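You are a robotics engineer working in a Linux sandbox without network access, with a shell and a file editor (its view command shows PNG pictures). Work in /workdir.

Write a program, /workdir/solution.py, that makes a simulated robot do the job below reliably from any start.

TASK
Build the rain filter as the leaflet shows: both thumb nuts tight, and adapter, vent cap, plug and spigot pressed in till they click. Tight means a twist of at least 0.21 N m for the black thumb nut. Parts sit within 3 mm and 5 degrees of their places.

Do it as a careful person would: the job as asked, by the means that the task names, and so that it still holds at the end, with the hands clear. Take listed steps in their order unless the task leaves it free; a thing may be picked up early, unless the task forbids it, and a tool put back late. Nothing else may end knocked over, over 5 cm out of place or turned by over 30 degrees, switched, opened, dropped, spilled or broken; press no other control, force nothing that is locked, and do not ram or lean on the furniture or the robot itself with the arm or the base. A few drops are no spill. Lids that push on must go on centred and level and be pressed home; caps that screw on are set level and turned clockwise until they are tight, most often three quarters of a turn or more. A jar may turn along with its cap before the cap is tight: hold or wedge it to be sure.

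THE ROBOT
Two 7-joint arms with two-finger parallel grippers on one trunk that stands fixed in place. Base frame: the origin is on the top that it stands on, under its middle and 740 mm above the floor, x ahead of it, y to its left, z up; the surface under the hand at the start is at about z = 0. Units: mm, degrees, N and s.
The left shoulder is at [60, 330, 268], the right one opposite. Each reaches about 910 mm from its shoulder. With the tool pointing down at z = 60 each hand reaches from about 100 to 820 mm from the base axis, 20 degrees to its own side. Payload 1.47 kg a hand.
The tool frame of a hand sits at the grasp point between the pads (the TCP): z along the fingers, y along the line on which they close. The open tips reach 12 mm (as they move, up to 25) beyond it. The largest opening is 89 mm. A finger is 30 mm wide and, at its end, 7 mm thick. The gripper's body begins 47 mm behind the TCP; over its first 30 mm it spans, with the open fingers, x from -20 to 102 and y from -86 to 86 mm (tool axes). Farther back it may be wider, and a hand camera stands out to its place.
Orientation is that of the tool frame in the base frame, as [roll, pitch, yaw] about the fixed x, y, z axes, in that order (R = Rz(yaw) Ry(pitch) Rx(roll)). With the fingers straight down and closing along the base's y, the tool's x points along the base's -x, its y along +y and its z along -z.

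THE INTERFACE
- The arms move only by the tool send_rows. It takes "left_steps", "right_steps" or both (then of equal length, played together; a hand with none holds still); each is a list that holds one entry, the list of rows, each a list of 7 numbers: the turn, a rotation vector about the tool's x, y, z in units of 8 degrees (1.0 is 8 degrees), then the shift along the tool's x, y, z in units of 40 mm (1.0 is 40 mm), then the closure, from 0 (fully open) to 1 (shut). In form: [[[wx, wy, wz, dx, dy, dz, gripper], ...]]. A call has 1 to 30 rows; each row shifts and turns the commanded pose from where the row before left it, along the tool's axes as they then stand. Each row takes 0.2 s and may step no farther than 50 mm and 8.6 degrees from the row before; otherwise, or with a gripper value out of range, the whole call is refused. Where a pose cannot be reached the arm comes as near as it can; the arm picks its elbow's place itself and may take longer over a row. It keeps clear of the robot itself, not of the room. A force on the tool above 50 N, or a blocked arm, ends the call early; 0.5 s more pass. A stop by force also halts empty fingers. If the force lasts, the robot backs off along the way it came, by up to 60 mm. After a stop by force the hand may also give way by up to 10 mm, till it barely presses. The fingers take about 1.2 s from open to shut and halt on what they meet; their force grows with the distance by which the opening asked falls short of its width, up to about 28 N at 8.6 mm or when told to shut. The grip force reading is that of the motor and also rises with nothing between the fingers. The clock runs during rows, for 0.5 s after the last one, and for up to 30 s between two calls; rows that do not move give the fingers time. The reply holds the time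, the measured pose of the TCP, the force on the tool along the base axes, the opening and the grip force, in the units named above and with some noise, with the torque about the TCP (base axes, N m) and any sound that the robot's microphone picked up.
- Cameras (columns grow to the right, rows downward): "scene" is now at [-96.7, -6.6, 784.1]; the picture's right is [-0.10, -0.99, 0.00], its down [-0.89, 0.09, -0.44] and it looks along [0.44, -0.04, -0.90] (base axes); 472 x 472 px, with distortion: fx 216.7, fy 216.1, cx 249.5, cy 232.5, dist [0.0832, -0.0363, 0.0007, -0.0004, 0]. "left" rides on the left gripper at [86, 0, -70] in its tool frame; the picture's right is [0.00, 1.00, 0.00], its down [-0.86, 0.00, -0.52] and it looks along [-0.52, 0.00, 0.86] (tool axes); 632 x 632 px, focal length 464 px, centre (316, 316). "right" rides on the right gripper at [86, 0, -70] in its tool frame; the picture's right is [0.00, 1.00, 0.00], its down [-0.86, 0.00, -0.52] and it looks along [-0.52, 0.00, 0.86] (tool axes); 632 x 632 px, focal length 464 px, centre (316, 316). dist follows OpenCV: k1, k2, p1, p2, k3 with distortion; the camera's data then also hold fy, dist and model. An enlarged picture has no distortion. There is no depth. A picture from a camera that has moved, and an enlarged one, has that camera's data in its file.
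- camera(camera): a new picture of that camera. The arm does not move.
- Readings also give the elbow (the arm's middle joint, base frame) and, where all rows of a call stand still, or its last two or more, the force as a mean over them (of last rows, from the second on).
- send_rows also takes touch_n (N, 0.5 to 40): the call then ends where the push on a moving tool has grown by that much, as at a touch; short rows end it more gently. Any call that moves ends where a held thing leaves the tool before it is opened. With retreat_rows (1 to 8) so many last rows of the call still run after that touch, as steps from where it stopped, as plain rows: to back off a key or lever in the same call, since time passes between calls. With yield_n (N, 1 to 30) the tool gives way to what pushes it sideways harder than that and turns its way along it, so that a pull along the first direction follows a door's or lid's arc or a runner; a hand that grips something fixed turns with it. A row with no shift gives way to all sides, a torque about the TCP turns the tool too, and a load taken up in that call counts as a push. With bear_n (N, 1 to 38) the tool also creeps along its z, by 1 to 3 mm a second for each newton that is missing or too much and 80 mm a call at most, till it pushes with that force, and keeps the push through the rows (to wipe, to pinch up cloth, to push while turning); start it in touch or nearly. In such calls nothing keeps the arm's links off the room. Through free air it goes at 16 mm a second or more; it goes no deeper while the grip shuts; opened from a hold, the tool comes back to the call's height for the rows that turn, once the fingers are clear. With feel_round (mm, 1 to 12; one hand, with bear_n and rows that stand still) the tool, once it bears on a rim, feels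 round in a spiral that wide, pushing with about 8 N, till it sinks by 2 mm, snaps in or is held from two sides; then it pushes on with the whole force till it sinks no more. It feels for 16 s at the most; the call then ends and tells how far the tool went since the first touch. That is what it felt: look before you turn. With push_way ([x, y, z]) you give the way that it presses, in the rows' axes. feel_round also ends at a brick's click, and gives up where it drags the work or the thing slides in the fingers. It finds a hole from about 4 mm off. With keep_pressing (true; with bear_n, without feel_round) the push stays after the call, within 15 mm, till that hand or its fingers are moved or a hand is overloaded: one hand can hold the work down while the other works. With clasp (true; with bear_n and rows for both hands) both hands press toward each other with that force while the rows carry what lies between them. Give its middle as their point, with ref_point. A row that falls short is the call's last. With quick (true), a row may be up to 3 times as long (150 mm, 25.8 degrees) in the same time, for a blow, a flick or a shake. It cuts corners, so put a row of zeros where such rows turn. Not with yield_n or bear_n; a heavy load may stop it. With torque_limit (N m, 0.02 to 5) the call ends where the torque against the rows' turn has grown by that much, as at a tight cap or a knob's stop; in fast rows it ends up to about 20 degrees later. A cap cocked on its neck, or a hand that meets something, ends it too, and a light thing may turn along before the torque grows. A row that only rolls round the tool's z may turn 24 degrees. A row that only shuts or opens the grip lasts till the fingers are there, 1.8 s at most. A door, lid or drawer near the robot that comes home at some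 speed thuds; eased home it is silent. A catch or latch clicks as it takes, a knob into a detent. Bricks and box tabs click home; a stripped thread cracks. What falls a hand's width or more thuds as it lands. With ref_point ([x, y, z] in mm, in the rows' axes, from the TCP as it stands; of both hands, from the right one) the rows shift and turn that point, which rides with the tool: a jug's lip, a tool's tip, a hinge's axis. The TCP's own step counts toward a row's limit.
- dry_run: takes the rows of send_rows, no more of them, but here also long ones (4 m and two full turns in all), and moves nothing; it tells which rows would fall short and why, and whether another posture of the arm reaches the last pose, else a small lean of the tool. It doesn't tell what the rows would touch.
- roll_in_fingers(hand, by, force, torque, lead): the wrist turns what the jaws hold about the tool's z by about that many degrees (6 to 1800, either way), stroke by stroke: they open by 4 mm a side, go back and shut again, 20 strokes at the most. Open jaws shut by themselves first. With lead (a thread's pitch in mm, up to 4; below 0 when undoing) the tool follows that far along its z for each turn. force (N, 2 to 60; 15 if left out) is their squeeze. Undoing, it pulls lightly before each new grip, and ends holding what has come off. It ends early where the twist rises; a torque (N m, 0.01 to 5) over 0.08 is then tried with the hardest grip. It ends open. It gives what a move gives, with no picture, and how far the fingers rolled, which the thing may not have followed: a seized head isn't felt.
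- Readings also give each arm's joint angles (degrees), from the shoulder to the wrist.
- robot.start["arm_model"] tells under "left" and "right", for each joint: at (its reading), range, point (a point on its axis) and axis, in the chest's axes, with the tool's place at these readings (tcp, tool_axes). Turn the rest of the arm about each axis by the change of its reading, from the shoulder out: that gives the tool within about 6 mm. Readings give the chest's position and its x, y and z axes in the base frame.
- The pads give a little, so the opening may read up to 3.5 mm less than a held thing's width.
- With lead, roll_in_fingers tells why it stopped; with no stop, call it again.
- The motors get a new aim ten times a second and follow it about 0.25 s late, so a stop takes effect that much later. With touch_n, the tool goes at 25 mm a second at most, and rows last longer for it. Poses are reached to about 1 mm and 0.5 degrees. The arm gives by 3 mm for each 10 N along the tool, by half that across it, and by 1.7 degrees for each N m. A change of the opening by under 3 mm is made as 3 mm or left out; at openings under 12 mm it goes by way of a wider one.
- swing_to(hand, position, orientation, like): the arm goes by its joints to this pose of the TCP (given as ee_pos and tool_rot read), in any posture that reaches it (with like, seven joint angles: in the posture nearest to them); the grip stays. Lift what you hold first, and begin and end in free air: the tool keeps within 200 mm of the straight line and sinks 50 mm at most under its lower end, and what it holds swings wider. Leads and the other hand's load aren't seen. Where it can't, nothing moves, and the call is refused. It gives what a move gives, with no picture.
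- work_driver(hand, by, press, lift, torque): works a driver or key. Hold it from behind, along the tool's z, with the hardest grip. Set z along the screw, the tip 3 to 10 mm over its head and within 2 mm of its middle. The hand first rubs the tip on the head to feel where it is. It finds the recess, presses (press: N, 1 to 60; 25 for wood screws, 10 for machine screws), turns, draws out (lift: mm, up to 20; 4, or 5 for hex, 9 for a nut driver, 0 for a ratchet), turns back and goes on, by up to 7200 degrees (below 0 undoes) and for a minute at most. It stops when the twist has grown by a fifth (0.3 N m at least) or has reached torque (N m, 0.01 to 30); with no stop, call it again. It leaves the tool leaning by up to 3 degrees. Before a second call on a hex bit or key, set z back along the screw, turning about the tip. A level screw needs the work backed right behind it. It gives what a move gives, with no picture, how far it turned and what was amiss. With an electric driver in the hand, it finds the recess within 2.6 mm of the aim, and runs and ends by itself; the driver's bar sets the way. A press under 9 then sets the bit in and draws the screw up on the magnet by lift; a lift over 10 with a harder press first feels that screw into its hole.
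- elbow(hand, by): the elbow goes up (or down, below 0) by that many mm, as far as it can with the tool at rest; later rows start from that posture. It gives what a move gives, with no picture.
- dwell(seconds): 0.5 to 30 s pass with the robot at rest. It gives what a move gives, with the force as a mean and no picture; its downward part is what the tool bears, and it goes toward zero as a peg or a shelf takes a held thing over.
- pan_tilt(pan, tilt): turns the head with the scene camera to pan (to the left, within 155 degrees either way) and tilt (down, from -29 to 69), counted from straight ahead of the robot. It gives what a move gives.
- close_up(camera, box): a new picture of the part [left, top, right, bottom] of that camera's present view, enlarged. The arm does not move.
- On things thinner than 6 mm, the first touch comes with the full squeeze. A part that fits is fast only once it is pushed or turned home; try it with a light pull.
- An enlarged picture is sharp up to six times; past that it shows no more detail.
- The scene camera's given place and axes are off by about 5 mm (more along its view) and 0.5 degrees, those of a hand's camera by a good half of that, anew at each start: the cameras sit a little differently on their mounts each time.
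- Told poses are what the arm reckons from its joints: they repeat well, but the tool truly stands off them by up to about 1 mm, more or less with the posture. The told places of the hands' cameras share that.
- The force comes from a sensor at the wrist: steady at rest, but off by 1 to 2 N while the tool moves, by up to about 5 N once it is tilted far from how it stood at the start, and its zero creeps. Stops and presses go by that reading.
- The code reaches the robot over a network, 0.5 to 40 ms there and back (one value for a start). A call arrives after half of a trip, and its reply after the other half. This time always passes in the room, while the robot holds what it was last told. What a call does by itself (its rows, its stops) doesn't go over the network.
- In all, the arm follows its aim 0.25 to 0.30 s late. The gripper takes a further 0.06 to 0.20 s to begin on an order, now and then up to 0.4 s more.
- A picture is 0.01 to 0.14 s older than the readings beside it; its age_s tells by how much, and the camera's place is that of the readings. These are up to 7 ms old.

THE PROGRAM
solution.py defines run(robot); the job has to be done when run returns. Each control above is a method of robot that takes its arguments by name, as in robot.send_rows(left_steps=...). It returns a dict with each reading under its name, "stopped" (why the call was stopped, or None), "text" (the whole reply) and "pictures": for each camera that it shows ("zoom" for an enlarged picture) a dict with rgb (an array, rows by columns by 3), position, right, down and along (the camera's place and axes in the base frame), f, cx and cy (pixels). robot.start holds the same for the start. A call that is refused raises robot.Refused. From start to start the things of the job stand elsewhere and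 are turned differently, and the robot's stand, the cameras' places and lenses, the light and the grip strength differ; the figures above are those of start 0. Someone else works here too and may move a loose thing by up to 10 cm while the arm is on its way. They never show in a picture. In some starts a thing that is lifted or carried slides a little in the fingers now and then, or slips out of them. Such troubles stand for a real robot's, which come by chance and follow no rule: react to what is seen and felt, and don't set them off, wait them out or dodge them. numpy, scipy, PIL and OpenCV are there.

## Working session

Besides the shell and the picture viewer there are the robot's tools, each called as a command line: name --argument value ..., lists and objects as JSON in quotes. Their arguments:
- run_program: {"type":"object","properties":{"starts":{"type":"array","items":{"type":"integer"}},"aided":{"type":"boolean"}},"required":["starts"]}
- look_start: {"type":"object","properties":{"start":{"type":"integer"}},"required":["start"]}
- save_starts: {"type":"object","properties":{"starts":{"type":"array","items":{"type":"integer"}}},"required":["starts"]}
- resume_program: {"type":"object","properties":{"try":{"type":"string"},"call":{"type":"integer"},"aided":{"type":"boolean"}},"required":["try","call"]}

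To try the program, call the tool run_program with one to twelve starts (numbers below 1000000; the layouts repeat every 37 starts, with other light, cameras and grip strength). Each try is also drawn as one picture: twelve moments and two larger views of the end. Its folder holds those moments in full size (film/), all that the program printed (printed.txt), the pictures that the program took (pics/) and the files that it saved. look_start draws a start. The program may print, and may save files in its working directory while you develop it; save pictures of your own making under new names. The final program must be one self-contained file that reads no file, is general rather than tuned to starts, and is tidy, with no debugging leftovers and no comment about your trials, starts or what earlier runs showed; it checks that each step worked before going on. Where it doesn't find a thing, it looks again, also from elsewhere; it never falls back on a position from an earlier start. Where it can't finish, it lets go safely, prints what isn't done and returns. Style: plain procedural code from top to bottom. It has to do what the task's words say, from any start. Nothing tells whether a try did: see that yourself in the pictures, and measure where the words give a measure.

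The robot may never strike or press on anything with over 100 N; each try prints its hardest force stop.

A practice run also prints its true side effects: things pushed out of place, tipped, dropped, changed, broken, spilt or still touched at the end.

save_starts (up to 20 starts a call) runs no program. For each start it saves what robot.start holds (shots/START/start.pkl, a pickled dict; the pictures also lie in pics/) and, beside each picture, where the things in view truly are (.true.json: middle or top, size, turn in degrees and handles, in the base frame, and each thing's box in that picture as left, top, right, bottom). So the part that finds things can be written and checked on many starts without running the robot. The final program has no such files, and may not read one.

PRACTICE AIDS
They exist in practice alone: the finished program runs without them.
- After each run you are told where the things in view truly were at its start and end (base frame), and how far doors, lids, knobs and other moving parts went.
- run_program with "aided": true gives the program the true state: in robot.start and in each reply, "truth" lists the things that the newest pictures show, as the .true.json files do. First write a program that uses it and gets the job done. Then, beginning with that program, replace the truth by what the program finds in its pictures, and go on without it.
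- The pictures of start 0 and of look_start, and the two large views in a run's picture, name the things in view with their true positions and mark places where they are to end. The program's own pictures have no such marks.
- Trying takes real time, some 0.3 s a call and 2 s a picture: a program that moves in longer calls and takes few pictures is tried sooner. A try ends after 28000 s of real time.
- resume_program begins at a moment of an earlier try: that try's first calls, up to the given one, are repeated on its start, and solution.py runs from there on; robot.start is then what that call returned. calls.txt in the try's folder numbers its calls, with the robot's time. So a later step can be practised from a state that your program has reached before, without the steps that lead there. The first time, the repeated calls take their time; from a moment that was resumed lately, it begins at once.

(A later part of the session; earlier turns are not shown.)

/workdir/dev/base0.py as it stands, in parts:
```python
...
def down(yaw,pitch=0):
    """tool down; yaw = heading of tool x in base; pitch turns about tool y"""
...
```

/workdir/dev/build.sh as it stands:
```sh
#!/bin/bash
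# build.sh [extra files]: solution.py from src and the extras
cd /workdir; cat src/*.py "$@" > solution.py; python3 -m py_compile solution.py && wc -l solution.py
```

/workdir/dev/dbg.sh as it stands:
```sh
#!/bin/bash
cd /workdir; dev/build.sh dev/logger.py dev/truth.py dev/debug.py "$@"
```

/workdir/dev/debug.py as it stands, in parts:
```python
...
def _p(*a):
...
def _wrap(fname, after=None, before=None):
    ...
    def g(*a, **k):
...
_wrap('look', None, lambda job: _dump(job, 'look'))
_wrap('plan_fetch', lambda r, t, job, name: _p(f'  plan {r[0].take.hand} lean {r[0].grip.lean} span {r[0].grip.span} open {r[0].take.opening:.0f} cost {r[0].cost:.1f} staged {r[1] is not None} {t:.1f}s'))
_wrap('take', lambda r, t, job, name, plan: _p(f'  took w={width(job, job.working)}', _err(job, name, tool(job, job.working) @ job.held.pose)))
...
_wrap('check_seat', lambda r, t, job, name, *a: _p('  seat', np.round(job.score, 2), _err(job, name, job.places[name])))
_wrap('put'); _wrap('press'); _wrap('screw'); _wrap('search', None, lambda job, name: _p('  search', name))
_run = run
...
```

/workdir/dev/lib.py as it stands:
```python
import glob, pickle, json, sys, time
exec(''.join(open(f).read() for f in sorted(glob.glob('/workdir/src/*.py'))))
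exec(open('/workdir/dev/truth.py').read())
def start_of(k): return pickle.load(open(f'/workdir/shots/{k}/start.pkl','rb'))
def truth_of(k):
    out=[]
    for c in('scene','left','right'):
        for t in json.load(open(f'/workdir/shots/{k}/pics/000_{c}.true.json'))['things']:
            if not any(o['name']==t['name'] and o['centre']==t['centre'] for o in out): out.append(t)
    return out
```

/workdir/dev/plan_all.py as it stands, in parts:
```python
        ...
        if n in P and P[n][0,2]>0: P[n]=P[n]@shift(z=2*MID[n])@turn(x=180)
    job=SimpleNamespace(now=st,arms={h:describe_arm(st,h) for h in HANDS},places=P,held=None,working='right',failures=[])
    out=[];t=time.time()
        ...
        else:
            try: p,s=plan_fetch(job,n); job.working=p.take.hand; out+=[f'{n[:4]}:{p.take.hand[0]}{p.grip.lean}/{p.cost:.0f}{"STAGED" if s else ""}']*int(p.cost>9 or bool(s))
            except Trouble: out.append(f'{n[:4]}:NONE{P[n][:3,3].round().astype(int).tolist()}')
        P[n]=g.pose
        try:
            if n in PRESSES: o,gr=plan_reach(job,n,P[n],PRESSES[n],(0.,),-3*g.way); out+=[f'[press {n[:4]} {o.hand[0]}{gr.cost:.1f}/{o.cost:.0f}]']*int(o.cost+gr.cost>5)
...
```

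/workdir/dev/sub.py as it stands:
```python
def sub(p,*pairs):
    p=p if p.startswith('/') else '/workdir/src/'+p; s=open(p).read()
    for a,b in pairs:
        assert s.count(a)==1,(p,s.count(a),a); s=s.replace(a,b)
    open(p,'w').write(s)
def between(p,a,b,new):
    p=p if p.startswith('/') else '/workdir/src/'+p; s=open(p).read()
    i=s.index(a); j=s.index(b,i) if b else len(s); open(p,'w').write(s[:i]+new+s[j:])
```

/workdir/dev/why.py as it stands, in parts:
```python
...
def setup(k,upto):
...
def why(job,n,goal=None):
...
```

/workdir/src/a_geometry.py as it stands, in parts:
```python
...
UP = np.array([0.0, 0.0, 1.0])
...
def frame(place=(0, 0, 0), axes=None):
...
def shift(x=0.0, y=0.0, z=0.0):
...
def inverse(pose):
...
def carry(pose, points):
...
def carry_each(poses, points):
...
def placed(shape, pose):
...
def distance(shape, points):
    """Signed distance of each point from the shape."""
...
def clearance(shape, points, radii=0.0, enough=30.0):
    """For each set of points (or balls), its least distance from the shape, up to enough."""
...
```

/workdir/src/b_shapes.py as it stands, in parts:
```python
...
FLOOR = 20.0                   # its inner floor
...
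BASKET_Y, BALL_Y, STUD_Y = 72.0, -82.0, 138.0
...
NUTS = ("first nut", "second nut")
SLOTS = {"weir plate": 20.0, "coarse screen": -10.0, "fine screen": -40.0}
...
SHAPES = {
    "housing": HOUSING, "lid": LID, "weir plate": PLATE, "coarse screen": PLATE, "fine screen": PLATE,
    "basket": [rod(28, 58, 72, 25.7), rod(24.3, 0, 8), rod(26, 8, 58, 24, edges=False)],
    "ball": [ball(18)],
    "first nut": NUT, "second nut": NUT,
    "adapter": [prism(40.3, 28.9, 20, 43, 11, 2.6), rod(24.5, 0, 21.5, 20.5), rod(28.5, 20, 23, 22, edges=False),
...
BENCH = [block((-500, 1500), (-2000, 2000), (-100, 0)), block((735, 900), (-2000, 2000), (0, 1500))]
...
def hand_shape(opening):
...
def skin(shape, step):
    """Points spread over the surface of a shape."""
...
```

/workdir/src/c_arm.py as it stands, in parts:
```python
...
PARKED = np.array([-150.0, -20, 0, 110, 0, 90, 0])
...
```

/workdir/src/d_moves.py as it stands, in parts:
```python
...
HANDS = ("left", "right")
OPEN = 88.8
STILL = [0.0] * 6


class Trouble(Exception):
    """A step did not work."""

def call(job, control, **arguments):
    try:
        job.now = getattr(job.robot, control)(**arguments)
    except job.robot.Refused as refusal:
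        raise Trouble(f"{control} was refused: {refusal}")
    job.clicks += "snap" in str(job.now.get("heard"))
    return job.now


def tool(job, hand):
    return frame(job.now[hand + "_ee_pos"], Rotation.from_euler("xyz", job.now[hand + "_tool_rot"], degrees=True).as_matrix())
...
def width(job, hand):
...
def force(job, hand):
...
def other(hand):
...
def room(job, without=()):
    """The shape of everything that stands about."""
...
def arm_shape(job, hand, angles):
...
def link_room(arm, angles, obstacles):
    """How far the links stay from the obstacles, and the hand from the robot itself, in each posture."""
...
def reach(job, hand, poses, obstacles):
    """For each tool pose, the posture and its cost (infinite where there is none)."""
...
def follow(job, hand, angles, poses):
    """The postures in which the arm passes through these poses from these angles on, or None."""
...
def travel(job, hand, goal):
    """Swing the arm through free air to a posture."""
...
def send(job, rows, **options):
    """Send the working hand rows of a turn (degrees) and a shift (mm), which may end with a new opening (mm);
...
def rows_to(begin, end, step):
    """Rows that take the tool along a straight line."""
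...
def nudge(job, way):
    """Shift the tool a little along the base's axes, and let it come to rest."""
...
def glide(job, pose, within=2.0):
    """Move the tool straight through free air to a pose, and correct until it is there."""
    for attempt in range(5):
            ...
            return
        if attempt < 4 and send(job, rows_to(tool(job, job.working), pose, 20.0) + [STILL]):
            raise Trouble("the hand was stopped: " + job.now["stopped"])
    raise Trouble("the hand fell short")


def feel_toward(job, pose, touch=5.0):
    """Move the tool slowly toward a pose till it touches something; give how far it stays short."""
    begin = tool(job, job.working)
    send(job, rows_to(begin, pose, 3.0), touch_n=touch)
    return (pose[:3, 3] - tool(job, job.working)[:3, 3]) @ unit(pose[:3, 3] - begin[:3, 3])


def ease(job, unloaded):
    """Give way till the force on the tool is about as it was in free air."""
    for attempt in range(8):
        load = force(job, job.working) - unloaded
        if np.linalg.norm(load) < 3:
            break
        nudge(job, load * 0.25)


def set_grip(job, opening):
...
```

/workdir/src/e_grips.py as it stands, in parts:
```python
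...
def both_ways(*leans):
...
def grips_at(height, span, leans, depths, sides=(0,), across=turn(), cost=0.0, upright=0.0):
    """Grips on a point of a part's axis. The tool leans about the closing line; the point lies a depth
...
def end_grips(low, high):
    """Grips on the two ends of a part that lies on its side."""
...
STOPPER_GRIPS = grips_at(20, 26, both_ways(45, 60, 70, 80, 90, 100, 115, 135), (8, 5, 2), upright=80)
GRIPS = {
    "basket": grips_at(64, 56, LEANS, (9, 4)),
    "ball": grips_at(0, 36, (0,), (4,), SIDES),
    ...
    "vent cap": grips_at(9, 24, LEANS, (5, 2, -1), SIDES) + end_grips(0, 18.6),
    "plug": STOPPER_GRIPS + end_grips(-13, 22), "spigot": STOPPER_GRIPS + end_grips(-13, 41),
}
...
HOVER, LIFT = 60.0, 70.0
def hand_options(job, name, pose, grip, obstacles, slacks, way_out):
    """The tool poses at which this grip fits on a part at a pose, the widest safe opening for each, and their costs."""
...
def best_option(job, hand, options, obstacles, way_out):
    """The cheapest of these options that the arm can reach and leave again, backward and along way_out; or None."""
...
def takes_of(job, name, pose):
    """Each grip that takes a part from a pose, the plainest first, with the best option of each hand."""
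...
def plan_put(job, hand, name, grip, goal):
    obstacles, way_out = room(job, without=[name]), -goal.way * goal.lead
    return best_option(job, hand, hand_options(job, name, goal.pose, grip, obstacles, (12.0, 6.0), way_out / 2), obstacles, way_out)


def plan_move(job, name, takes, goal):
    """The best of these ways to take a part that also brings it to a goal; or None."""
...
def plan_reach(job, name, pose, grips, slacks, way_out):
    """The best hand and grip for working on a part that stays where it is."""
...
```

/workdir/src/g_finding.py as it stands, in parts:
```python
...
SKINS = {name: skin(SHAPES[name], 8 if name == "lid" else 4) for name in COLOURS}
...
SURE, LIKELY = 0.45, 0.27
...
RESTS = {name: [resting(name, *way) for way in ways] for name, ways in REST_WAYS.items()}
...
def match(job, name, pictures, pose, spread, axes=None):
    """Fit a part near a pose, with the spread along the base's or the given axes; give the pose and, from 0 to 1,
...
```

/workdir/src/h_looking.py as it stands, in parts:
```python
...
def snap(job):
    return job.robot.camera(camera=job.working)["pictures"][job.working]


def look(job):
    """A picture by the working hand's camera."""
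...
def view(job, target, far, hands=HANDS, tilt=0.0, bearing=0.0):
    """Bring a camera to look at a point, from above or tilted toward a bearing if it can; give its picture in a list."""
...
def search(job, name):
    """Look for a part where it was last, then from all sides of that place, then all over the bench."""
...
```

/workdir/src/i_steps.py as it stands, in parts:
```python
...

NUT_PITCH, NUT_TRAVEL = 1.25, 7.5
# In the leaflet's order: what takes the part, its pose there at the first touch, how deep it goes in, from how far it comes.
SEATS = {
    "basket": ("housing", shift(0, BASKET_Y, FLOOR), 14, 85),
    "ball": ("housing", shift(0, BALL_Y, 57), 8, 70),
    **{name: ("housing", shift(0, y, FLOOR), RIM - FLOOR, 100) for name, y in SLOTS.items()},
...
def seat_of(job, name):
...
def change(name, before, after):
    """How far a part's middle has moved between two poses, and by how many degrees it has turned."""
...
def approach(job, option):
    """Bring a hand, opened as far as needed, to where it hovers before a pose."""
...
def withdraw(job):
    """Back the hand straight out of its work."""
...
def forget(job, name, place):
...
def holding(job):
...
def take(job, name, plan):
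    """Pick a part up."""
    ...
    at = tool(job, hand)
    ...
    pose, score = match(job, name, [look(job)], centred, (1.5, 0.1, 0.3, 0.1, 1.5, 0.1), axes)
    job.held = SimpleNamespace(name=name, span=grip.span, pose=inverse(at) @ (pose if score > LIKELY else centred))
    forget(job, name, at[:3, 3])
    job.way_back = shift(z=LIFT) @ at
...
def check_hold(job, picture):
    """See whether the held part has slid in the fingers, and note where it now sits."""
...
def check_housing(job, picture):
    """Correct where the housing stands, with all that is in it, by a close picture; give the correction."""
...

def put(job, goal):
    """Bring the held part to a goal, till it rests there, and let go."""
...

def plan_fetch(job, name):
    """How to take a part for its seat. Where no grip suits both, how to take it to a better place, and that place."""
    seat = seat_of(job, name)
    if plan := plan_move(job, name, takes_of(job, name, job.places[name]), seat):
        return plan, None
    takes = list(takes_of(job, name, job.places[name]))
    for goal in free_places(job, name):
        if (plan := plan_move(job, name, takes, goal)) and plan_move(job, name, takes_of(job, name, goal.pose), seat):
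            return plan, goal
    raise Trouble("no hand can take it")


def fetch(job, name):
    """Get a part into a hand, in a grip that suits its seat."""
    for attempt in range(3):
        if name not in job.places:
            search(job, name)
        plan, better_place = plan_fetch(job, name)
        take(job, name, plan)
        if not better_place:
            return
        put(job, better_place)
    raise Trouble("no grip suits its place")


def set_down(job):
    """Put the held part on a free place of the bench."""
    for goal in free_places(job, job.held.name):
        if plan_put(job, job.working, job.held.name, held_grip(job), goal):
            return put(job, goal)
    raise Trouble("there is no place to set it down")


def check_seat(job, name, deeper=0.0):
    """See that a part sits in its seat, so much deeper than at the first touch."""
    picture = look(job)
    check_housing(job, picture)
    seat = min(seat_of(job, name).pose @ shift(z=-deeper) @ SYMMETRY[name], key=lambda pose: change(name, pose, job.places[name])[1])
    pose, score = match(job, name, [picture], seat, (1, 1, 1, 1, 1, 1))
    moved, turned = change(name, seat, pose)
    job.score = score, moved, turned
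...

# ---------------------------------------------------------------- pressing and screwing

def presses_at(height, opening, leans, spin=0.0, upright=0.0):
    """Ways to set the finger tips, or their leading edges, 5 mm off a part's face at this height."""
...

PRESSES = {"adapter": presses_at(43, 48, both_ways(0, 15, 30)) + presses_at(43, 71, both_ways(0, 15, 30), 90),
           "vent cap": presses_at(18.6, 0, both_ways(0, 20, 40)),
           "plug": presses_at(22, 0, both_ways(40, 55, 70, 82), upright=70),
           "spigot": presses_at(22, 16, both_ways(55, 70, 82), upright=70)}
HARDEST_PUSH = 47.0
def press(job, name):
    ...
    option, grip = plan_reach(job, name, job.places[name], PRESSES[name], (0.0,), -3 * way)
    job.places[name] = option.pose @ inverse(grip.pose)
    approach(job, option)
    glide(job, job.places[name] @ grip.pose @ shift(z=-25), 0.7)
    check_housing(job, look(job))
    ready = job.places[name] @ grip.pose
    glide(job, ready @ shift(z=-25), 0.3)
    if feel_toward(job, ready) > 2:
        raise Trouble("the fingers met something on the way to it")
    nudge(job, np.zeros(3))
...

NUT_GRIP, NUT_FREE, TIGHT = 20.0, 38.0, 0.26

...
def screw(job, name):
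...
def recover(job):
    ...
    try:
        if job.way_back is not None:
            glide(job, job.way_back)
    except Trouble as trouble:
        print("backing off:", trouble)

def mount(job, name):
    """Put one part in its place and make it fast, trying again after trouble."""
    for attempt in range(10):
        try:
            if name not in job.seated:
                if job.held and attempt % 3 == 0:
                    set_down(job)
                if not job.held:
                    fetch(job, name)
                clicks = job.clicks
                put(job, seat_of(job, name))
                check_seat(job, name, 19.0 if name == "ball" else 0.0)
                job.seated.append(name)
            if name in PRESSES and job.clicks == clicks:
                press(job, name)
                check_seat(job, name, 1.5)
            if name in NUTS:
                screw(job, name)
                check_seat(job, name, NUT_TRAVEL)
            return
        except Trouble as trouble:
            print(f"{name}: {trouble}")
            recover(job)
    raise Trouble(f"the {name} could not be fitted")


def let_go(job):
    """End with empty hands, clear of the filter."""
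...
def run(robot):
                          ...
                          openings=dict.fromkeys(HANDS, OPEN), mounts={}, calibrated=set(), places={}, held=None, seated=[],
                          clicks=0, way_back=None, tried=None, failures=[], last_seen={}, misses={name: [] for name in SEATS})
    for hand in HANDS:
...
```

View /workdir/v/a.png

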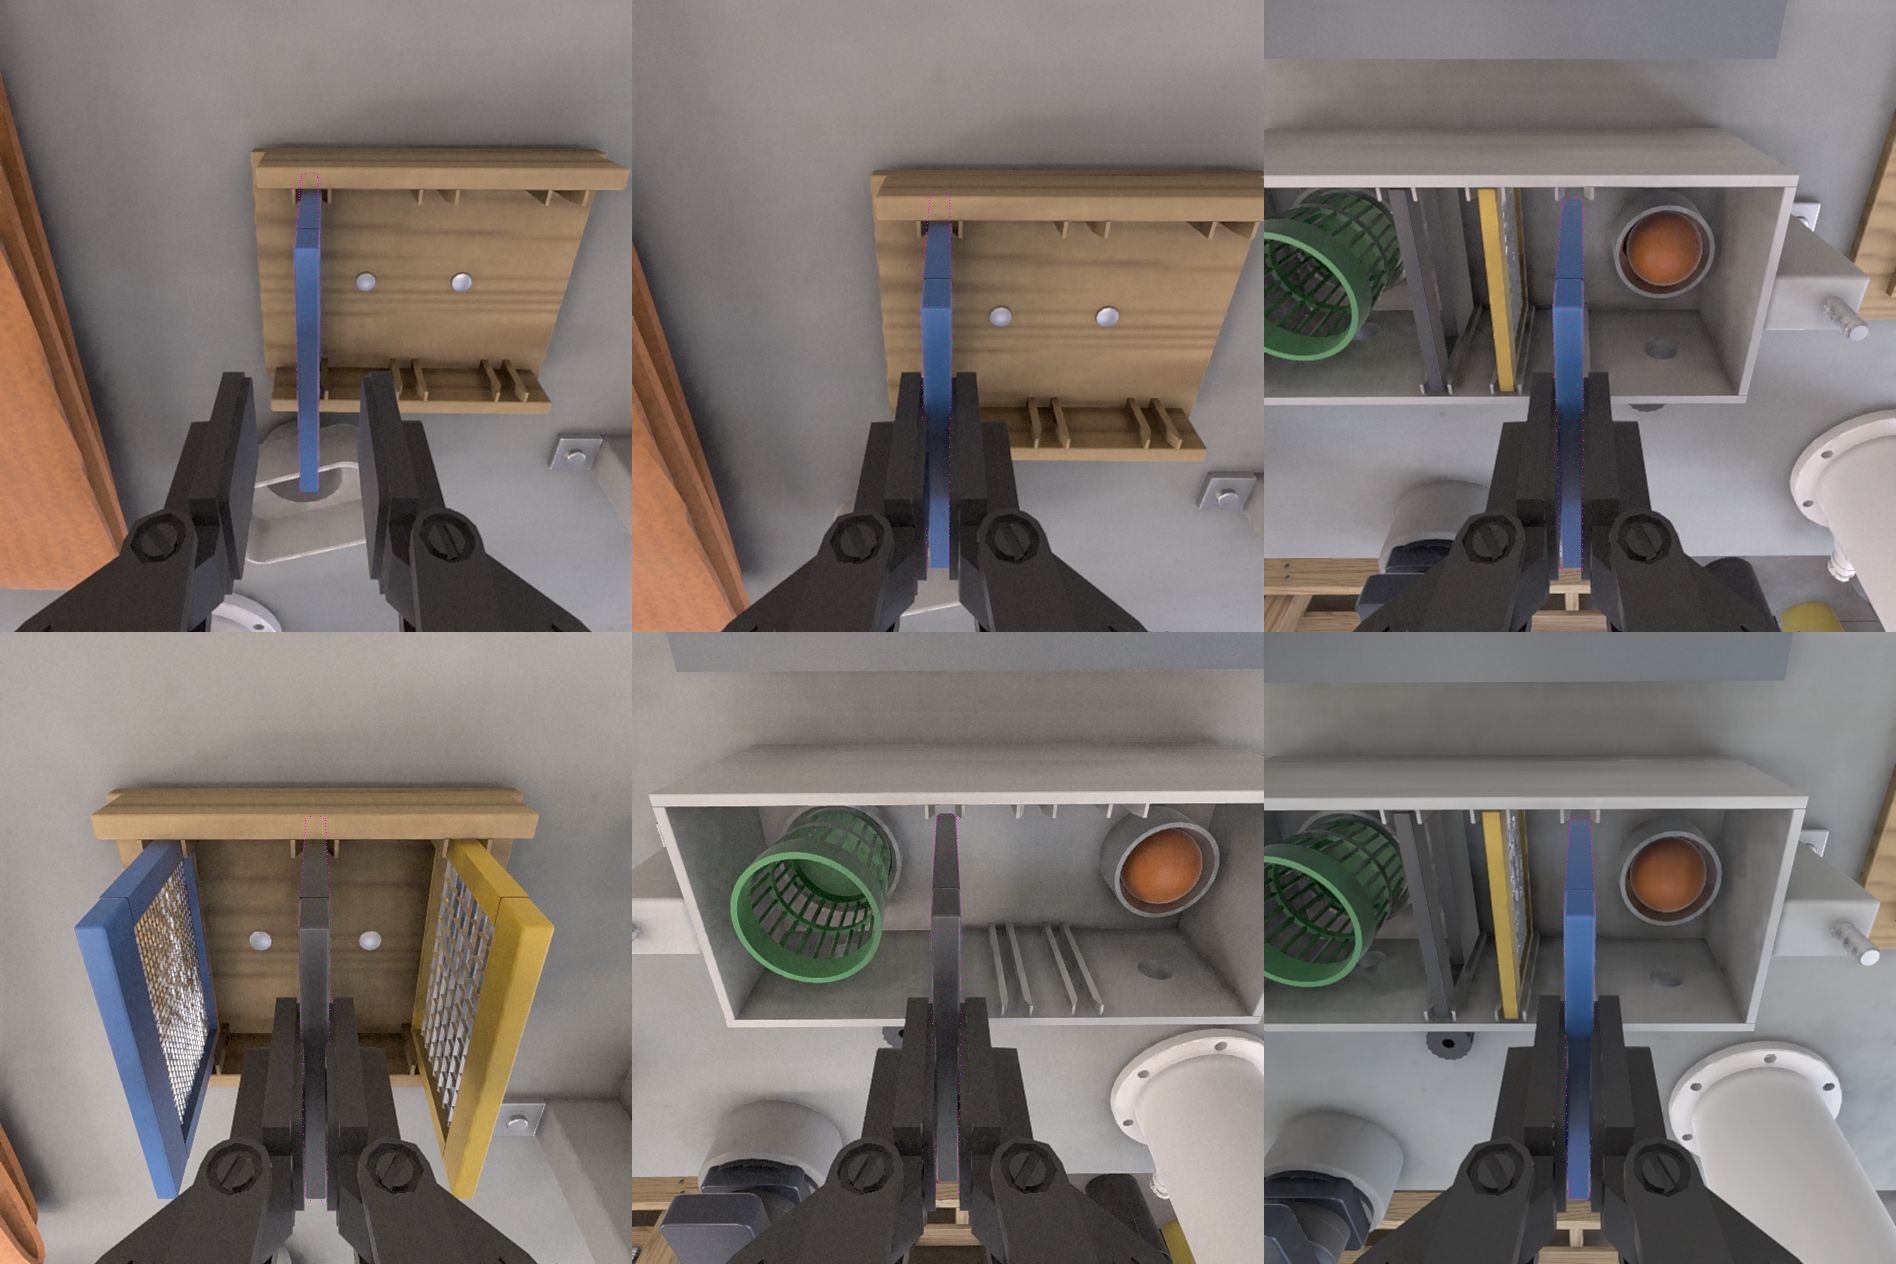

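```bash
cd /workdir && python3 - <<'EOF'
exec(open('/workdir/dev/sub.py').read())
sub('d_moves.py',
('''def call(job, control, **arguments):
    try:
        job.now = getattr(job.robot, control)(**arguments)
    except job.robot.Refused as refusal:
        raise Trouble(f"{control} was refused: {refusal}")
    job.clicks += "snap" in str(job.now.get("heard"))
    return job.now
''','''def call(job, control, **arguments):
    """Call the robot, and note its readings and whether something clicked."""
    try:
        reply = getattr(job.robot, control)(**arguments)
    except job.robot.Refused as refusal:
        raise Trouble(f"{control} was refused: {refusal}")
    job.now = job.now if control == "camera" else reply
    job.clicked |= "snap" in str(reply.get("heard"))
    return reply
'''),
('''        if attempt < 4 and send(job, rows_to(tool(job, job.working), pose, 20.0) + [STILL]):
''','''        rows = np.array(rows_to(tool(job, job.working), pose, 20.0)) * (1.0 if off > 1.5 else 0.6)
        if attempt < 4 and send(job, [*rows, STILL]):
'''),
('''def feel_toward(job, pose, touch=5.0):''','''def feel_toward(job, pose, touch=5.0, step=3.0):'''),
('''    send(job, rows_to(begin, pose, 3.0), touch_n=touch)''','''    send(job, rows_to(begin, pose, step), touch_n=touch)'''),
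('''def ease(job, unloaded):
    """Give way till the force on the tool is about as it was in free air."""
    for attempt in range(8):
        load = force(job, job.working) - unloaded
        if np.linalg.norm(load) < 3:
            break
        nudge(job, load * 0.25)
''','''def force_at_rest(job):
    send(job, [STILL] * 3)
    return force(job, job.working)


def ease(job, wanted):
    """Give way till the force on the tool is about as wanted."""
    for attempt in range(8):
        load = force(job, job.working) - wanted
        if np.linalg.norm(load) < 3.5:
            break
        nudge(job, load * 0.3)


def push_home(job, way, unloaded, furthest):
    """Push harder and harder, giving way to the sides, till something clicks or the tool has gone too far."""
    begin = tool(job, job.working)
    for stroke in range(30):
        load = force(job, job.working) - unloaded
        push = -load @ way
        if job.clicked or push > HARDEST_PUSH or (tool(job, job.working) - begin)[:3, 3] @ way > furthest:
            break
        if nudge(job, way * np.clip((HARDEST_PUSH + 1 - push) / 4, 0.8, 3.0) + (load + push * way) * 0.2):
            break
'''),
('STILL = [0.0] * 6\n','STILL = [0.0] * 6\nHARDEST_PUSH = 47.0\n'))
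sub('h_looking.py',('job.robot.camera(camera=job.working)','call(job, "camera", camera=job.working)'))
sub('e_grips.py',
('''GRIPS = {
''','''# On the barb, with the fingers' edges just behind the spigot's shoulder, so that they can push it.
BARB = 13.0
BARB_GRIPS = [grip for lean, depths in ((90, (8, 5)), (80, (4,)), (70, (1,)), (60, (-3,))) for side in (-1, 1)
              for grip in grips_at(24, BARB, (side * lean,), depths, (side * 15.3,), cost=-5, upright=90)]
GRIPS = {
'''),
('''"spigot": STOPPER_GRIPS + end_grips(-13, 41),''','''"spigot": BARB_GRIPS + STOPPER_GRIPS + end_grips(-13, 41),'''),
('''    obstacles, way_out = room(job, without=[name]), -goal.way * goal.lead
''','''    if name == "spigot" and goal.seat and grip.span != BARB:
        return None
    obstacles, way_out = room(job, without=[name]), -goal.way * goal.lead
'''))

sub('i_steps.py',
('''    job.held = SimpleNamespace(name=name, span=grip.span, pose=inverse(at) @ (pose if score > LIKELY else centred))
''','''    pose = pose if score > LIKELY else centred
    job.held = SimpleNamespace(name=name, span=grip.span, pose=inverse(at) @ pose, home=pose, tries=0)
'''))
between('i_steps.py','def put(job, goal):','def plan_fetch','''def insert(job, goal, end):
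    """Move the held part slowly to where it rests, with the tool at end; where it meets a rim, feel for the way in."""
    name, deep = job.held.name, max(3.5, goal.depth / 5)
    for side in (0, 1.2, -1.2, 2.4, -2.4, 3.6, -3.6) if name in SLOTS else ():
        aside = frame(goal.pose[:3, 0] * side) @ end
        glide(job, frame(-goal.way * (goal.depth + STANDOFF)) @ aside, 0.5)
        if feel_toward(job, frame(-goal.way * (goal.depth - 10)) @ aside, 3.0, 1.8) < 2:
            end = aside
            break
    beyond = 0 if name == "ball" and goal.seat else 4
    short = feel_toward(job, frame(goal.way * beyond) @ end) - beyond
    if short > deep and goal.seat and name not in SLOTS and holding(job):
        send(job, [STILL] * 3, bear_n=8, feel_round=3, push_way=(tool(job, job.working)[:3, :3].T @ goal.way).tolist())
        short = (end - tool(job, job.working))[:3, 3] @ goal.way
    return short < deep


def put(job, goal):
    """Bring the held part to a goal, push it home there if it can click, and let go."""
    held, hand = job.held, job.working
    held.tries += 1
    option = plan_put(job, hand, held.name, held_grip(job), goal)
    if not option:
        raise Trouble("this grip does not suit its place")
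    place = option.pose @ held.pose
    travel(job, hand, option.lifted)
    job.way_back = frame(-goal.way * goal.lead) @ option.pose
    for back in (goal.lead, goal.depth + STANDOFF):
        glide(job, frame(-goal.way * back) @ place @ inverse(held.pose), 0.7)
        picture = look(job)
        check_hold(job, picture)
        if goal.seat:
            place = check_housing(job, picture) @ place
    end, job.tried = place @ inverse(held.pose), option.pose
    glide(job, frame(-goal.way * (goal.depth + STANDOFF)) @ end, 0.4)
    unloaded = force_at_rest(job)
    arrived, pushed = insert(job, goal, end), goal.seat and held.name in PRESSES
    if arrived and pushed:
        push_home(job, goal.way, unloaded, 8.0 if held.name == "spigot" else 4.0)
    ease(job, unloaded - goal.way * 3 * pushed)
    if not holding(job):
        raise Trouble("it has left the fingers")
    if not (job.clicked and pushed or arrived and not (pushed and held.name == "spigot")):
        raise Trouble("it does not go in")
    set_grip(job, option.opening)
    job.held, job.places[held.name] = None, shift(z=-BALL_DROP * (held.name == "ball" and goal.seat)) @ place
    job.seated += [held.name] if goal.seat else []
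    withdraw(job)


def held_grip(job):
    return SimpleNamespace(pose=inverse(job.held.pose), span=job.held.span)


def resting_goal(name, pose):
    depth = 25 if name in SLOTS else 8
    return SimpleNamespace(pose=pose, way=-UP, depth=depth, lead=depth + 30, seat=False)


def free_places(job, name):
    """Goals on the bench, with room round them and not far from the housing, where a part can be set down."""
    spots = carry(job.places["housing"], [(x, y, 0) for x in range(-160, 241, 20) for y in range(-400, 361, 20)])
    spots = spots[distance(room(job, without=[name])[len(BENCH):], spots + 10 * UP) > np.ptp(SKINS[name], axis=0).max() / 2 + 35]
    chosen = []
    for spot in sorted(spots, key=lambda spot: np.linalg.norm(spot - (330, 0, 0))):
        if all(np.linalg.norm(spot - earlier) > 90 for earlier in chosen):
            chosen.append(spot)
    return [resting_goal(name, frame(spot) @ rest) for rests in RESTS[name] if name not in SLOTS
            for spot in chosen[:4] for rest in rests[::max(len(rests) // 3, 1)]]


''')
between('i_steps.py','def plan_fetch','# ---------------------------------------------------------------- pressing','''def plan_fetch(job, name):
    """The next move that gets a part toward its seat: which part to take and how, and where to set it down if not
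    in the seat. It may first have to lie better, or a neighbour may have to go."""
    seat = seat_of(job, name)
    if plan := plan_move(job, name, takes_of(job, name, job.places[name]), seat):
        return name, plan, None
    takes = list(takes_of(job, name, job.places[name]))
    for goal in free_places(job, name):
        if (plan := plan_move(job, name, takes, goal)) and plan_move(job, name, takes_of(job, name, goal.pose), seat):
            return name, plan, goal
    gaps = {near: clearance(placed(SHAPES[near], job.places[near]), carry(job.places[name], SKINS[name]), enough=50)
            for near in SEATS if near in job.places and near not in (name, "lid", *job.seated)}
    for near in sorted((near for near in gaps if gaps[near] < 50), key=gaps.get):
        takes = list(takes_of(job, near, job.places[near]))
        for goal in free_places(job, near):
            if plan := plan_move(job, near, takes, goal):
                return near, plan, goal
    forget(job, name, job.places[name][:3, 3])
    raise Trouble("no hand can take it")


def fetch(job, name):
    """Get a part into a hand, in a grip that suits its seat."""
    for attempt in range(4):
        if name not in job.places:
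            search(job, name)
        part, plan, better_place = plan_fetch(job, name)
        take(job, part, plan)
        if not better_place:
            return
        put(job, better_place)
    raise Trouble("no grip suits its place")


def set_down(job):
    """Put the held part back where it was, or on a free place of the bench."""
    name = job.held.name
    for goal in [resting_goal(name, job.held.home)] + free_places(job, name):
        if plan_put(job, job.working, name, held_grip(job), goal):
            return put(job, goal)
    raise Trouble("there is no place to set it down")


def check_seat(job, name):
    """See that a part sits in its seat; in doubt, look from other sides too."""
    for bearing in (None, 180, 60):
        seat = job.places[name]
        for picture in [look(job)] if bearing is None else view(job, seat[:3, 3], 260, tilt=20, bearing=bearing):
            seat = check_housing(job, picture) @ seat
            pose, score = match(job, name, [picture], seat, (1, 1, 1, 1, 1, 1))
            moved, turned = change(name, seat, pose)
            job.score = score, moved, turned
            if score > 0.25 and moved < 2.5 and turned < 4:
                job.places[name] = pose if name == "lid" else seat
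                return
    job.seated.remove(name)
    forget(job, name, seat[:3, 3])
    raise Trouble("it does not sit in its place")


''')
between('i_steps.py','PRESSES = {','NUT_GRIP,','''PRESSES = {"adapter": presses_at(23, 42, (0,), 90),
           "vent cap": presses_at(18.6, 0, both_ways(0, 20, 40)),
           "plug": presses_at(22, 0, both_ways(40, 55, 70, 82), upright=70),
           "spigot": presses_at(22, 16, both_ways(55, 70, 82), upright=70)}


def hover_over(job, name, option, grip):
    """Bring a hand close before a seated part, corrected by a picture; give the tool's pose for the grip."""
    job.places[name] = option.pose @ inverse(grip.pose)
    approach(job, option)
    glide(job, job.places[name] @ grip.pose @ shift(z=-30), 0.7)
    check_housing(job, look(job))
    ready = job.places[name] @ grip.pose
    glide(job, ready @ shift(z=-30), 0.4)
    if feel_toward(job, ready) > 2:
        raise Trouble("the fingers met something on the way to it")
    return ready


def press(job, name):
    """Press a part home with the finger tips, till it clicks."""
    way = seat_of(job, name).way
    ready = hover_over(job, name, *plan_reach(job, name, job.places[name], PRESSES[name], (0.0,), -3 * way))
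    unloaded = force_at_rest(job)
    feel_toward(job, frame(way * 9) @ ready)
    push_home(job, way, unloaded, 5.0)
    ease(job, unloaded)
    glide(job, ready)
    withdraw(job)
    if not job.clicked:
        raise Trouble("it did not click")


''')
sub('i_steps.py',
('''    job.places[name] = option.pose @ inverse(grip.pose)
    approach(job, option)
    glide(job, job.places[name] @ grip.pose @ shift(z=-25), 0.7)
    check_housing(job, look(job))
    glide(job, job.places[name] @ grip.pose @ shift(z=-25), 0.2)
    if feel_toward(job, job.places[name] @ grip.pose) > 2:
        raise Trouble("the fingers met something on the way to it")
    lowest''','''    hover_over(job, name, option, grip)
    lowest'''),
('NUT_PITCH, NUT_TRAVEL = 1.25, 7.5\n','NUT_PITCH, NUT_TRAVEL = 1.25, 7.5\nBALL_DROP, STANDOFF = 19.0, 7.0\n'),
('shift(0, BALL_Y, 57)','shift(0, BALL_Y, FLOOR + 18 + BALL_DROP)'),
('''    try:
        if job.way_back is not None:
''','''    try:
        if not job.held and job.now[hand + "_grasp_force"] > 10 and width(job, hand) > 3:
            set_grip(job, width(job, hand) + 8)
        if job.way_back is not None:
'''),
('clicks=0,','clicked=False,'))
between('i_steps.py','def mount(','def let_go','''def mount(job, name):
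    """Put one part in its place and make it fast, trying again after trouble."""
    job.clicked = False
    for attempt in range(14):
        try:
            if name not in job.seated:
                if job.held and (job.held.name != name or job.held.tries > 3):
                    set_down(job)
                if not job.held:
                    fetch(job, name)
                put(job, seat_of(job, name))
            if name in PRESSES and job.clicked:
                return
            check_seat(job, name)
            if name in PRESSES:
                press(job, name)
            if name in NUTS:
                screw(job, name)
                check_seat(job, name)
            return
        except Trouble as trouble:
            print(f"{name}: {trouble}")
            recover(job)
    raise Trouble(f"the {name} could not be fitted")


''')
sub('/workdir/dev/debug.py',("_p(f'  plan {r[0].take.hand} lean {r[0].grip.lean} span {r[0].grip.span} open {r[0].take.opening:.0f} cost {r[0].cost:.1f} staged {r[1] is not None} {t:.1f}s')","_p(f'  plan {r[0]} {r[1].take.hand} lean {r[1].grip.lean} span {r[1].grip.span} open {r[1].take.opening:.0f} cost {r[1].cost:.1f} staged {r[2] is not None} {t:.1f}s')"),
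("_wrap('put');","_wrap('push_home', lambda r, t, job, way, unl, far: _p(f'  PUSH clicked {job.clicked} F', force(job, job.working) - unl, job.now['stopped'] or ''))\n_wrap('put');"))
sub('/workdir/dev/plan_all.py',("try: p,s=plan_fetch(job,n); job.working=p.take.hand; out+=[f'{n[:4]}:","try: pp=P[n]; m,p,s=plan_fetch(job,n); job.working=p.take.hand; out+=[f'{n[:4]}{\"*\"+m if m!=n else \"\"}:"),("NONE{P[n][:3,3]","NONE{pp[:3,3]"),("failures=[])","failures=[],seated=[],last_seen={})"),("        P[n]=g.pose\n","        P[n]=g.pose; job.seated.append(n)\n"))
EOF
dev/dbg.sh; cat dev/both.sh; time dev/both.sh dev/plan_all.py
```

```text
1714 solution.py
#!/bin/bash
export OMP_NUM_THREADS=1; cd /workdir
timeout 560 python3 $1 0 2 "${@:2}" > v/o0.txt 2>&1 &
timeout 560 python3 $1 1 2 "${@:2}" > v/o1.txt 2>&1; wait; cat v/o0.txt v/o1.txt
0 -60 9s adap:r-25/10
2 -160 5s 
4 40 7s ball:NONE[186, -332, 18]
6 -160 4s 
8 40 8s 
10 -60 10s spig:l-90/6STAGED
12 -10 7s plug:l100/9STAGED
14 -60 7s 
16 440 18s spig:r90/5STAGED [press spig l1.2/7]
18 -60 5s 
20 -160 9s plug:l-80/16 spig:r90/10
22 40 5s 
24 -160 7s 
26 40 7s 
28 -60 9s plug:l-100/8STAGED
30 -60 10s plug:r-100/9STAGED spig:l-90/11
32 40 5s adap:r-25/11
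34 440 19s spig:l90/5STAGED [press spig l1.2/6]
36 -110 10s spig:r-80/11
1 -60 8s plug:l0/17STAGED spig:l-90/10
3 -60 14s vent:r-25/10 spig:l-90/10
5 -60 8s spig:l-90/10
7 -160 9s plug:r0/17STAGED
9 40 5s 
11 140 8s 
13 40 13s spig:l90/4STAGED
15 40 5s 
17 -60 9s 
19 140 8s 
21 -110 11s spig:l-90/7STAGED
23 -60 7s 
25 -360 10s [press plug r1.2/5]
27 140 21s vent:l-102/14STAGED
29 40 6s 
31 40 6s 
33 -360 12s plug*spigot:r80/3STAGED [press plug r1.2/5]
35 -160 7s 
real	2m49.031s
user	5m26.363s
sys	0m0.602s
```

```bash
cd /workdir && export OMP_NUM_THREADS=1; python3 - <<'EOF'
exec(open('dev/why.py').read().split("if __name__")[0])
job=setup(4,'ball'); job.seated=[]; job.last_seen={}
why(job,'ball')
n='ball'; g=seat_of(job,n)
for grip,take in takes_of(job,n,job.places[n]):
    print(grip.cost,take.hand,take.cost,take.pose[:3,2],plan_put(job,take.hand,n,grip,g))
ob=room(job,without=[n])
for grip in GRIPS[n]:
    p=hand_options(job,n,g.pose,grip,ob,(12.,6.),-g.way*g.lead/2); print(len(p[0]), [best_option(job,h,p,ob,-g.way*g.lead) is not None for h in HANDS])
    t=hand_options(job,n,job.places[n],grip,ob,(22.,13.,7.),40*UP); print('take',len(t[0]),np.sort(t[2])[[0,47,-1]])
    for h in HANDS:
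        a,c=reach(job,h,t[0],ob+arm_shape(job,other(h),PARKED)); print(h,np.isfinite(c).sum(),np.sort(t[2][np.isfinite(c)])[:3])
print({k:v[:3,3].round() for k,v in job.places.items()})
EOF
```

```text
ball [ -74. -372.   18.] axis [0. 0. 1.] {'board': 20.7}
    0:146>23lr 0:141>22lr 0:144>23lr
23 [True, True]
take 146 [0.9 1.  5.3]
left 25 [1. 1. 1.]
right 15 [1.7 1.7 1.7]
22 [True, True]
take 141 [0.9 1.  4.2]
left 25 [1. 1. 1.]
right 16 [1.7 1.7 1.7]
23 [True, True]
take 144 [0.9 1.  5.6]
left 26 [1. 1. 1.]
right 13 [1.7 1.7 1.7]
{'weir plate': array([365., 300.,   8.]), 'coarse screen': array([365., 258.,   8.]), 'fine screen': array([365., 342.,   8.]), 'basket': array([260., 112.,  20.]), 'ball': array([ 186., -332.,   18.]), 'lid': array([390.,  40.,  50.]), 'first nut': array([ 133., -148.,    0.]), 'second nut': array([ 196., -128.,    0.]), 'adapter': array([ 36., 151.,   0.]), 'vent cap': array([ 449., -109.,    0.]), 'plug': array([ 271., -217.,   21.]), 'spigot': array([ 356., -212.,   21.]), 'leaflet': array([514., -28.,   0.]), 'housing': array([260.,  40.,   0.]), 'stand': array([390.,  40.,   0.]), 'rack': array([365., 300.,   0.]), 'board': array([ 305., -228.,    0.]), 'neighbours': array([260.,  40.,   0.])}
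```

```bash
cd /workdir && export OMP_NUM_THREADS=1; python3 - <<'EOF'
exec(open('dev/why.py').read().split("if __name__")[0])
job=setup(4,'ball'); job.seated=[]; job.last_seen={}
n='ball'; g=seat_of(job,n)
ob=room(job,without=[n]); grip=GRIPS[n][1]
t=hand_options(job,n,job.places[n],grip,ob,(22.,13.,7.),40*UP); way_out=LIFT*UP
for hand in HANDS:
    obstacles=ob+arm_shape(job,other(hand),PARKED)
    a,c=reach(job,hand,t[0],obstacles)
    rank=np.argsort(np.argsort(t[2]))
    for k in np.argsort(c+t[2])[:np.isfinite(c).sum()][:16]:
        pose=t[0][k]
        backed = follow(job, hand, a[k], [pose @ shift(z=-back) for back in (HOVER / 2, HOVER)])
        lifted = follow(job, hand, a[k], [frame(way_out * part) @ pose for part in (0.5, 1)])
        lr=None if backed is None or lifted is None else link_room(job.arms[hand], np.vstack([backed, lifted]), obstacles)
        passed = np.array([pose, pose @ shift(z=-HOVER), frame(way_out) @ pose, frame(way_out + 50 * UP) @ pose])
        print(hand,rank[k],round(c[k],1),pose[:3,2],pose[:3,0],backed is None,lifted is None,lr,clearance(obstacles, carry_each(passed, skin(hand_shape(OPEN)[8:], 14)), enough=5))
EOF
```

```text
left 56 0.0 [-0.3 -0.1 -1. ] [ 0.9  0.2 -0.3] False False [30.  29.3 23.4 11.8] [5. 5. 5. 5.]
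left 57 0.0 [-0.2 -0.1 -1. ] [ 0.8  0.5 -0.3] False False [30.  30.  25.4 15. ] [5. 5. 5. 5.]
left 107 0.0 [-0.5 -0.1 -0.9] [ 0.8  0.2 -0.5] False False [30. 30. 30. 30.] [5. 5. 5. 5.]
left 105 0.0 [-0.4 -0.3 -0.9] [ 0.8  0.4 -0.5] False False [30. 30. 30. 30.] [5. 5. 5. 5.]
left 106 0.0 [-0.4 -0.4 -0.9] [ 0.6  0.6 -0.5] False False [30. 30. 30. 30.] [5. 5. 5. 5.]
left 113 0.0 [-0.4 -0.4 -0.9] [-0.6 -0.6  0.5] False False [27.3 30.  15.9 13.9] [ 5.   5.   5.  -3.9]
left 119 0.0 [-0.3 -0.  -1. ] [ 1.   0.  -0.3] False False [26.6 22.  18.4  7.1] [5. 5. 5. 5.]
left 24 0.8 [-0.1 -0.1 -1. ] [ 0.9  0.5 -0.1] False False [19.7  4.4 14.3 -7.2] [5.  5.  5.  1.5]
left 75 0.6 [-0.1 -0.2 -1. ] [ 0.9 -0.5  0. ] False False [23.3 19.3 21.1  6.8] [5.  5.  5.  2.3]
left 65 0.8 [-0.2 -0.2 -1. ] [ 0.7  0.7 -0.3] False False [30.  30.  22.1 19.1] [5. 5. 5. 5.]
left 60 1.0 [-0.2 -0.2 -1. ] [-0.7 -0.7  0.3] False False [21.3  7.6 19.6  3.6] [  5.    5.   -1.2 -28.4]
left 19 1.4 [-0.1 -0.  -1. ] [ 1.   0.3 -0.1] False False [ 13.4   0.3   8.3 -11.2] [ 5.   5.   5.  -1.3]
left 47 1.4 [-0.1  0.  -1. ] [ 1.  -0.3 -0.1] False False [  0.3 -13.7  -4.3 -20.4] [ 5.   5.   5.  -2.9]
left 114 0.9 [-0.4 -0.2 -0.9] [-0.8 -0.4  0.5] False False [23.6 28.9  9.4  5.4] [ 5.  5.  5. -4.]
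left 72 1.5 [-0.3  0.1 -1. ] [ 0.9 -0.2 -0.3] False False [16.2 14.1 10.2 -1.1] [5. 5. 5. 5.]
left 51 1.6 [-0.1 -0.  -1. ] [ 1.   0.  -0.1] False False [  6.9  -5.9   2.1 -15.3] [5.  5.  5.  0.4]
right 107 1.0 [-0.5 -0.1 -0.9] [ 0.8  0.2 -0.5] False False [30. 30. 30. 30.] [5. 5. 5. 5.]
right 123 1.0 [-0.5  0.1 -0.9] [ 0.8 -0.2 -0.5] False False [30. 30. 30. 30.] [5. 5. 5. 5.]
right 112 1.2 [-0.4  0.3 -0.9] [ 0.7 -0.4 -0.5] False False [30. 30. 30. 30.] [5. 5. 5. 5.]
right 105 1.2 [-0.4 -0.3 -0.9] [ 0.8  0.4 -0.5] False False [30. 30. 30. 30.] [5. 5. 5. 5.]
right 126 0.9 [-0.5 -0.  -0.9] [ 0.9  0.  -0.5] False False [30. 30. 30. 30.] [5. 5. 5. 5.]
right 106 1.7 [-0.4 -0.4 -0.9] [ 0.6  0.6 -0.5] False False [30. 30. 30. 30.] [5. 5. 5. 5.]
right 113 3.1 [-0.4 -0.4 -0.9] [-0.6 -0.6  0.5] False False [27.3 30.  15.9 13.9] [5. 5. 5. 5.]
right 104 3.2 [-0.4  0.4 -0.9] [-0.6  0.6  0.5] False False [26.8 30.  14.9 12.8] [5. 5. 5. 5.]
right 102 3.7 [-0.2 -0.4 -0.9] [ 0.4  0.8 -0.5] False False [30.  30.  17.2 17.2] [5. 5. 5. 5.]
right 114 4.0 [-0.4 -0.2 -0.9] [-0.8 -0.4  0.5] False False [23.6 28.9  9.4  5.4] [5. 5. 5. 5.]
right 103 4.1 [-0.4  0.3 -0.9] [-0.8  0.4  0.5] False False [23.3 28.7  8.9  4.5] [5. 5. 5. 5.]
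right 110 4.4 [-0.2  0.4 -0.9] [-0.4  0.8  0.5] False False [30.  30.  20.1 20.1] [5. 5. 5. 5.]
right 116 4.6 [-0.5 -0.1 -0.9] [-0.8 -0.2  0.5] False False [21.4 27.6  7.7 -0.5] [5. 5. 5. 5.]
right 100 4.8 [-0.3 -0.4 -0.9] [-0.4 -0.7  0.5] False False [30.  30.  17.2 17.2] [5. 5. 5. 5.]
right 124 4.7 [-0.5  0.1 -0.9] [-0.8  0.2  0.5] False False [21.3 27.6  7.7 -1. ] [5. 5. 5. 5.]
right 127 5.0 [-0.5  0.  -0.9] [-0.9  0.   0.5] False False [20.7 16.9  7.7 -2.8] [5. 5. 5. 5.]
```

```bash
cd /workdir && python3 - <<'EOF'
exec(open('/workdir/dev/sub.py').read())
between('e_grips.py','    poses, openings, costs = options','def takes_of','''    poses, openings, costs = options
    obstacles, body = obstacles + arm_shape(job, other(hand), PARKED), skin(hand_shape(OPEN)[8:], 14)
    for first in range(0, len(poses), 48):
        order = np.argsort(costs)[first:first + 48]
        angles, arm_costs = reach(job, hand, poses[order], obstacles)
        totals = costs[order] + arm_costs + np.abs(angles[:, 6]) / 200
        for k in np.argsort(totals)[:min(6, np.isfinite(totals).sum())]:
            pose = poses[order[k]]
            backed = follow(job, hand, angles[k], [pose @ shift(z=-back) for back in (HOVER / 2, HOVER)])
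            lifted = follow(job, hand, angles[k], [frame(way_out * part) @ pose for part in (0.5, 1)])
            if backed is None or lifted is None or link_room(job.arms[hand], np.vstack([backed, lifted]), obstacles).min() < 5:
                continue
            passed = np.array([pose, pose @ shift(z=-HOVER), frame(way_out) @ pose, frame(way_out + 50 * UP) @ pose])
            if clearance(obstacles, carry_each(passed, body), enough=5).min() > 3:
                return SimpleNamespace(hand=hand, pose=pose, opening=openings[order[k]], angles=angles[k], backed=backed[-1],
                                       lifted=lifted[-1], cost=totals[k] + (hand != job.working) * 0.4)
    return None


''')
EOF
dev/dbg.sh; OMP_NUM_THREADS=1 python3 dev/plan_all.py 0 1 4
```

```text
1714 solution.py
4 40 6s 
```

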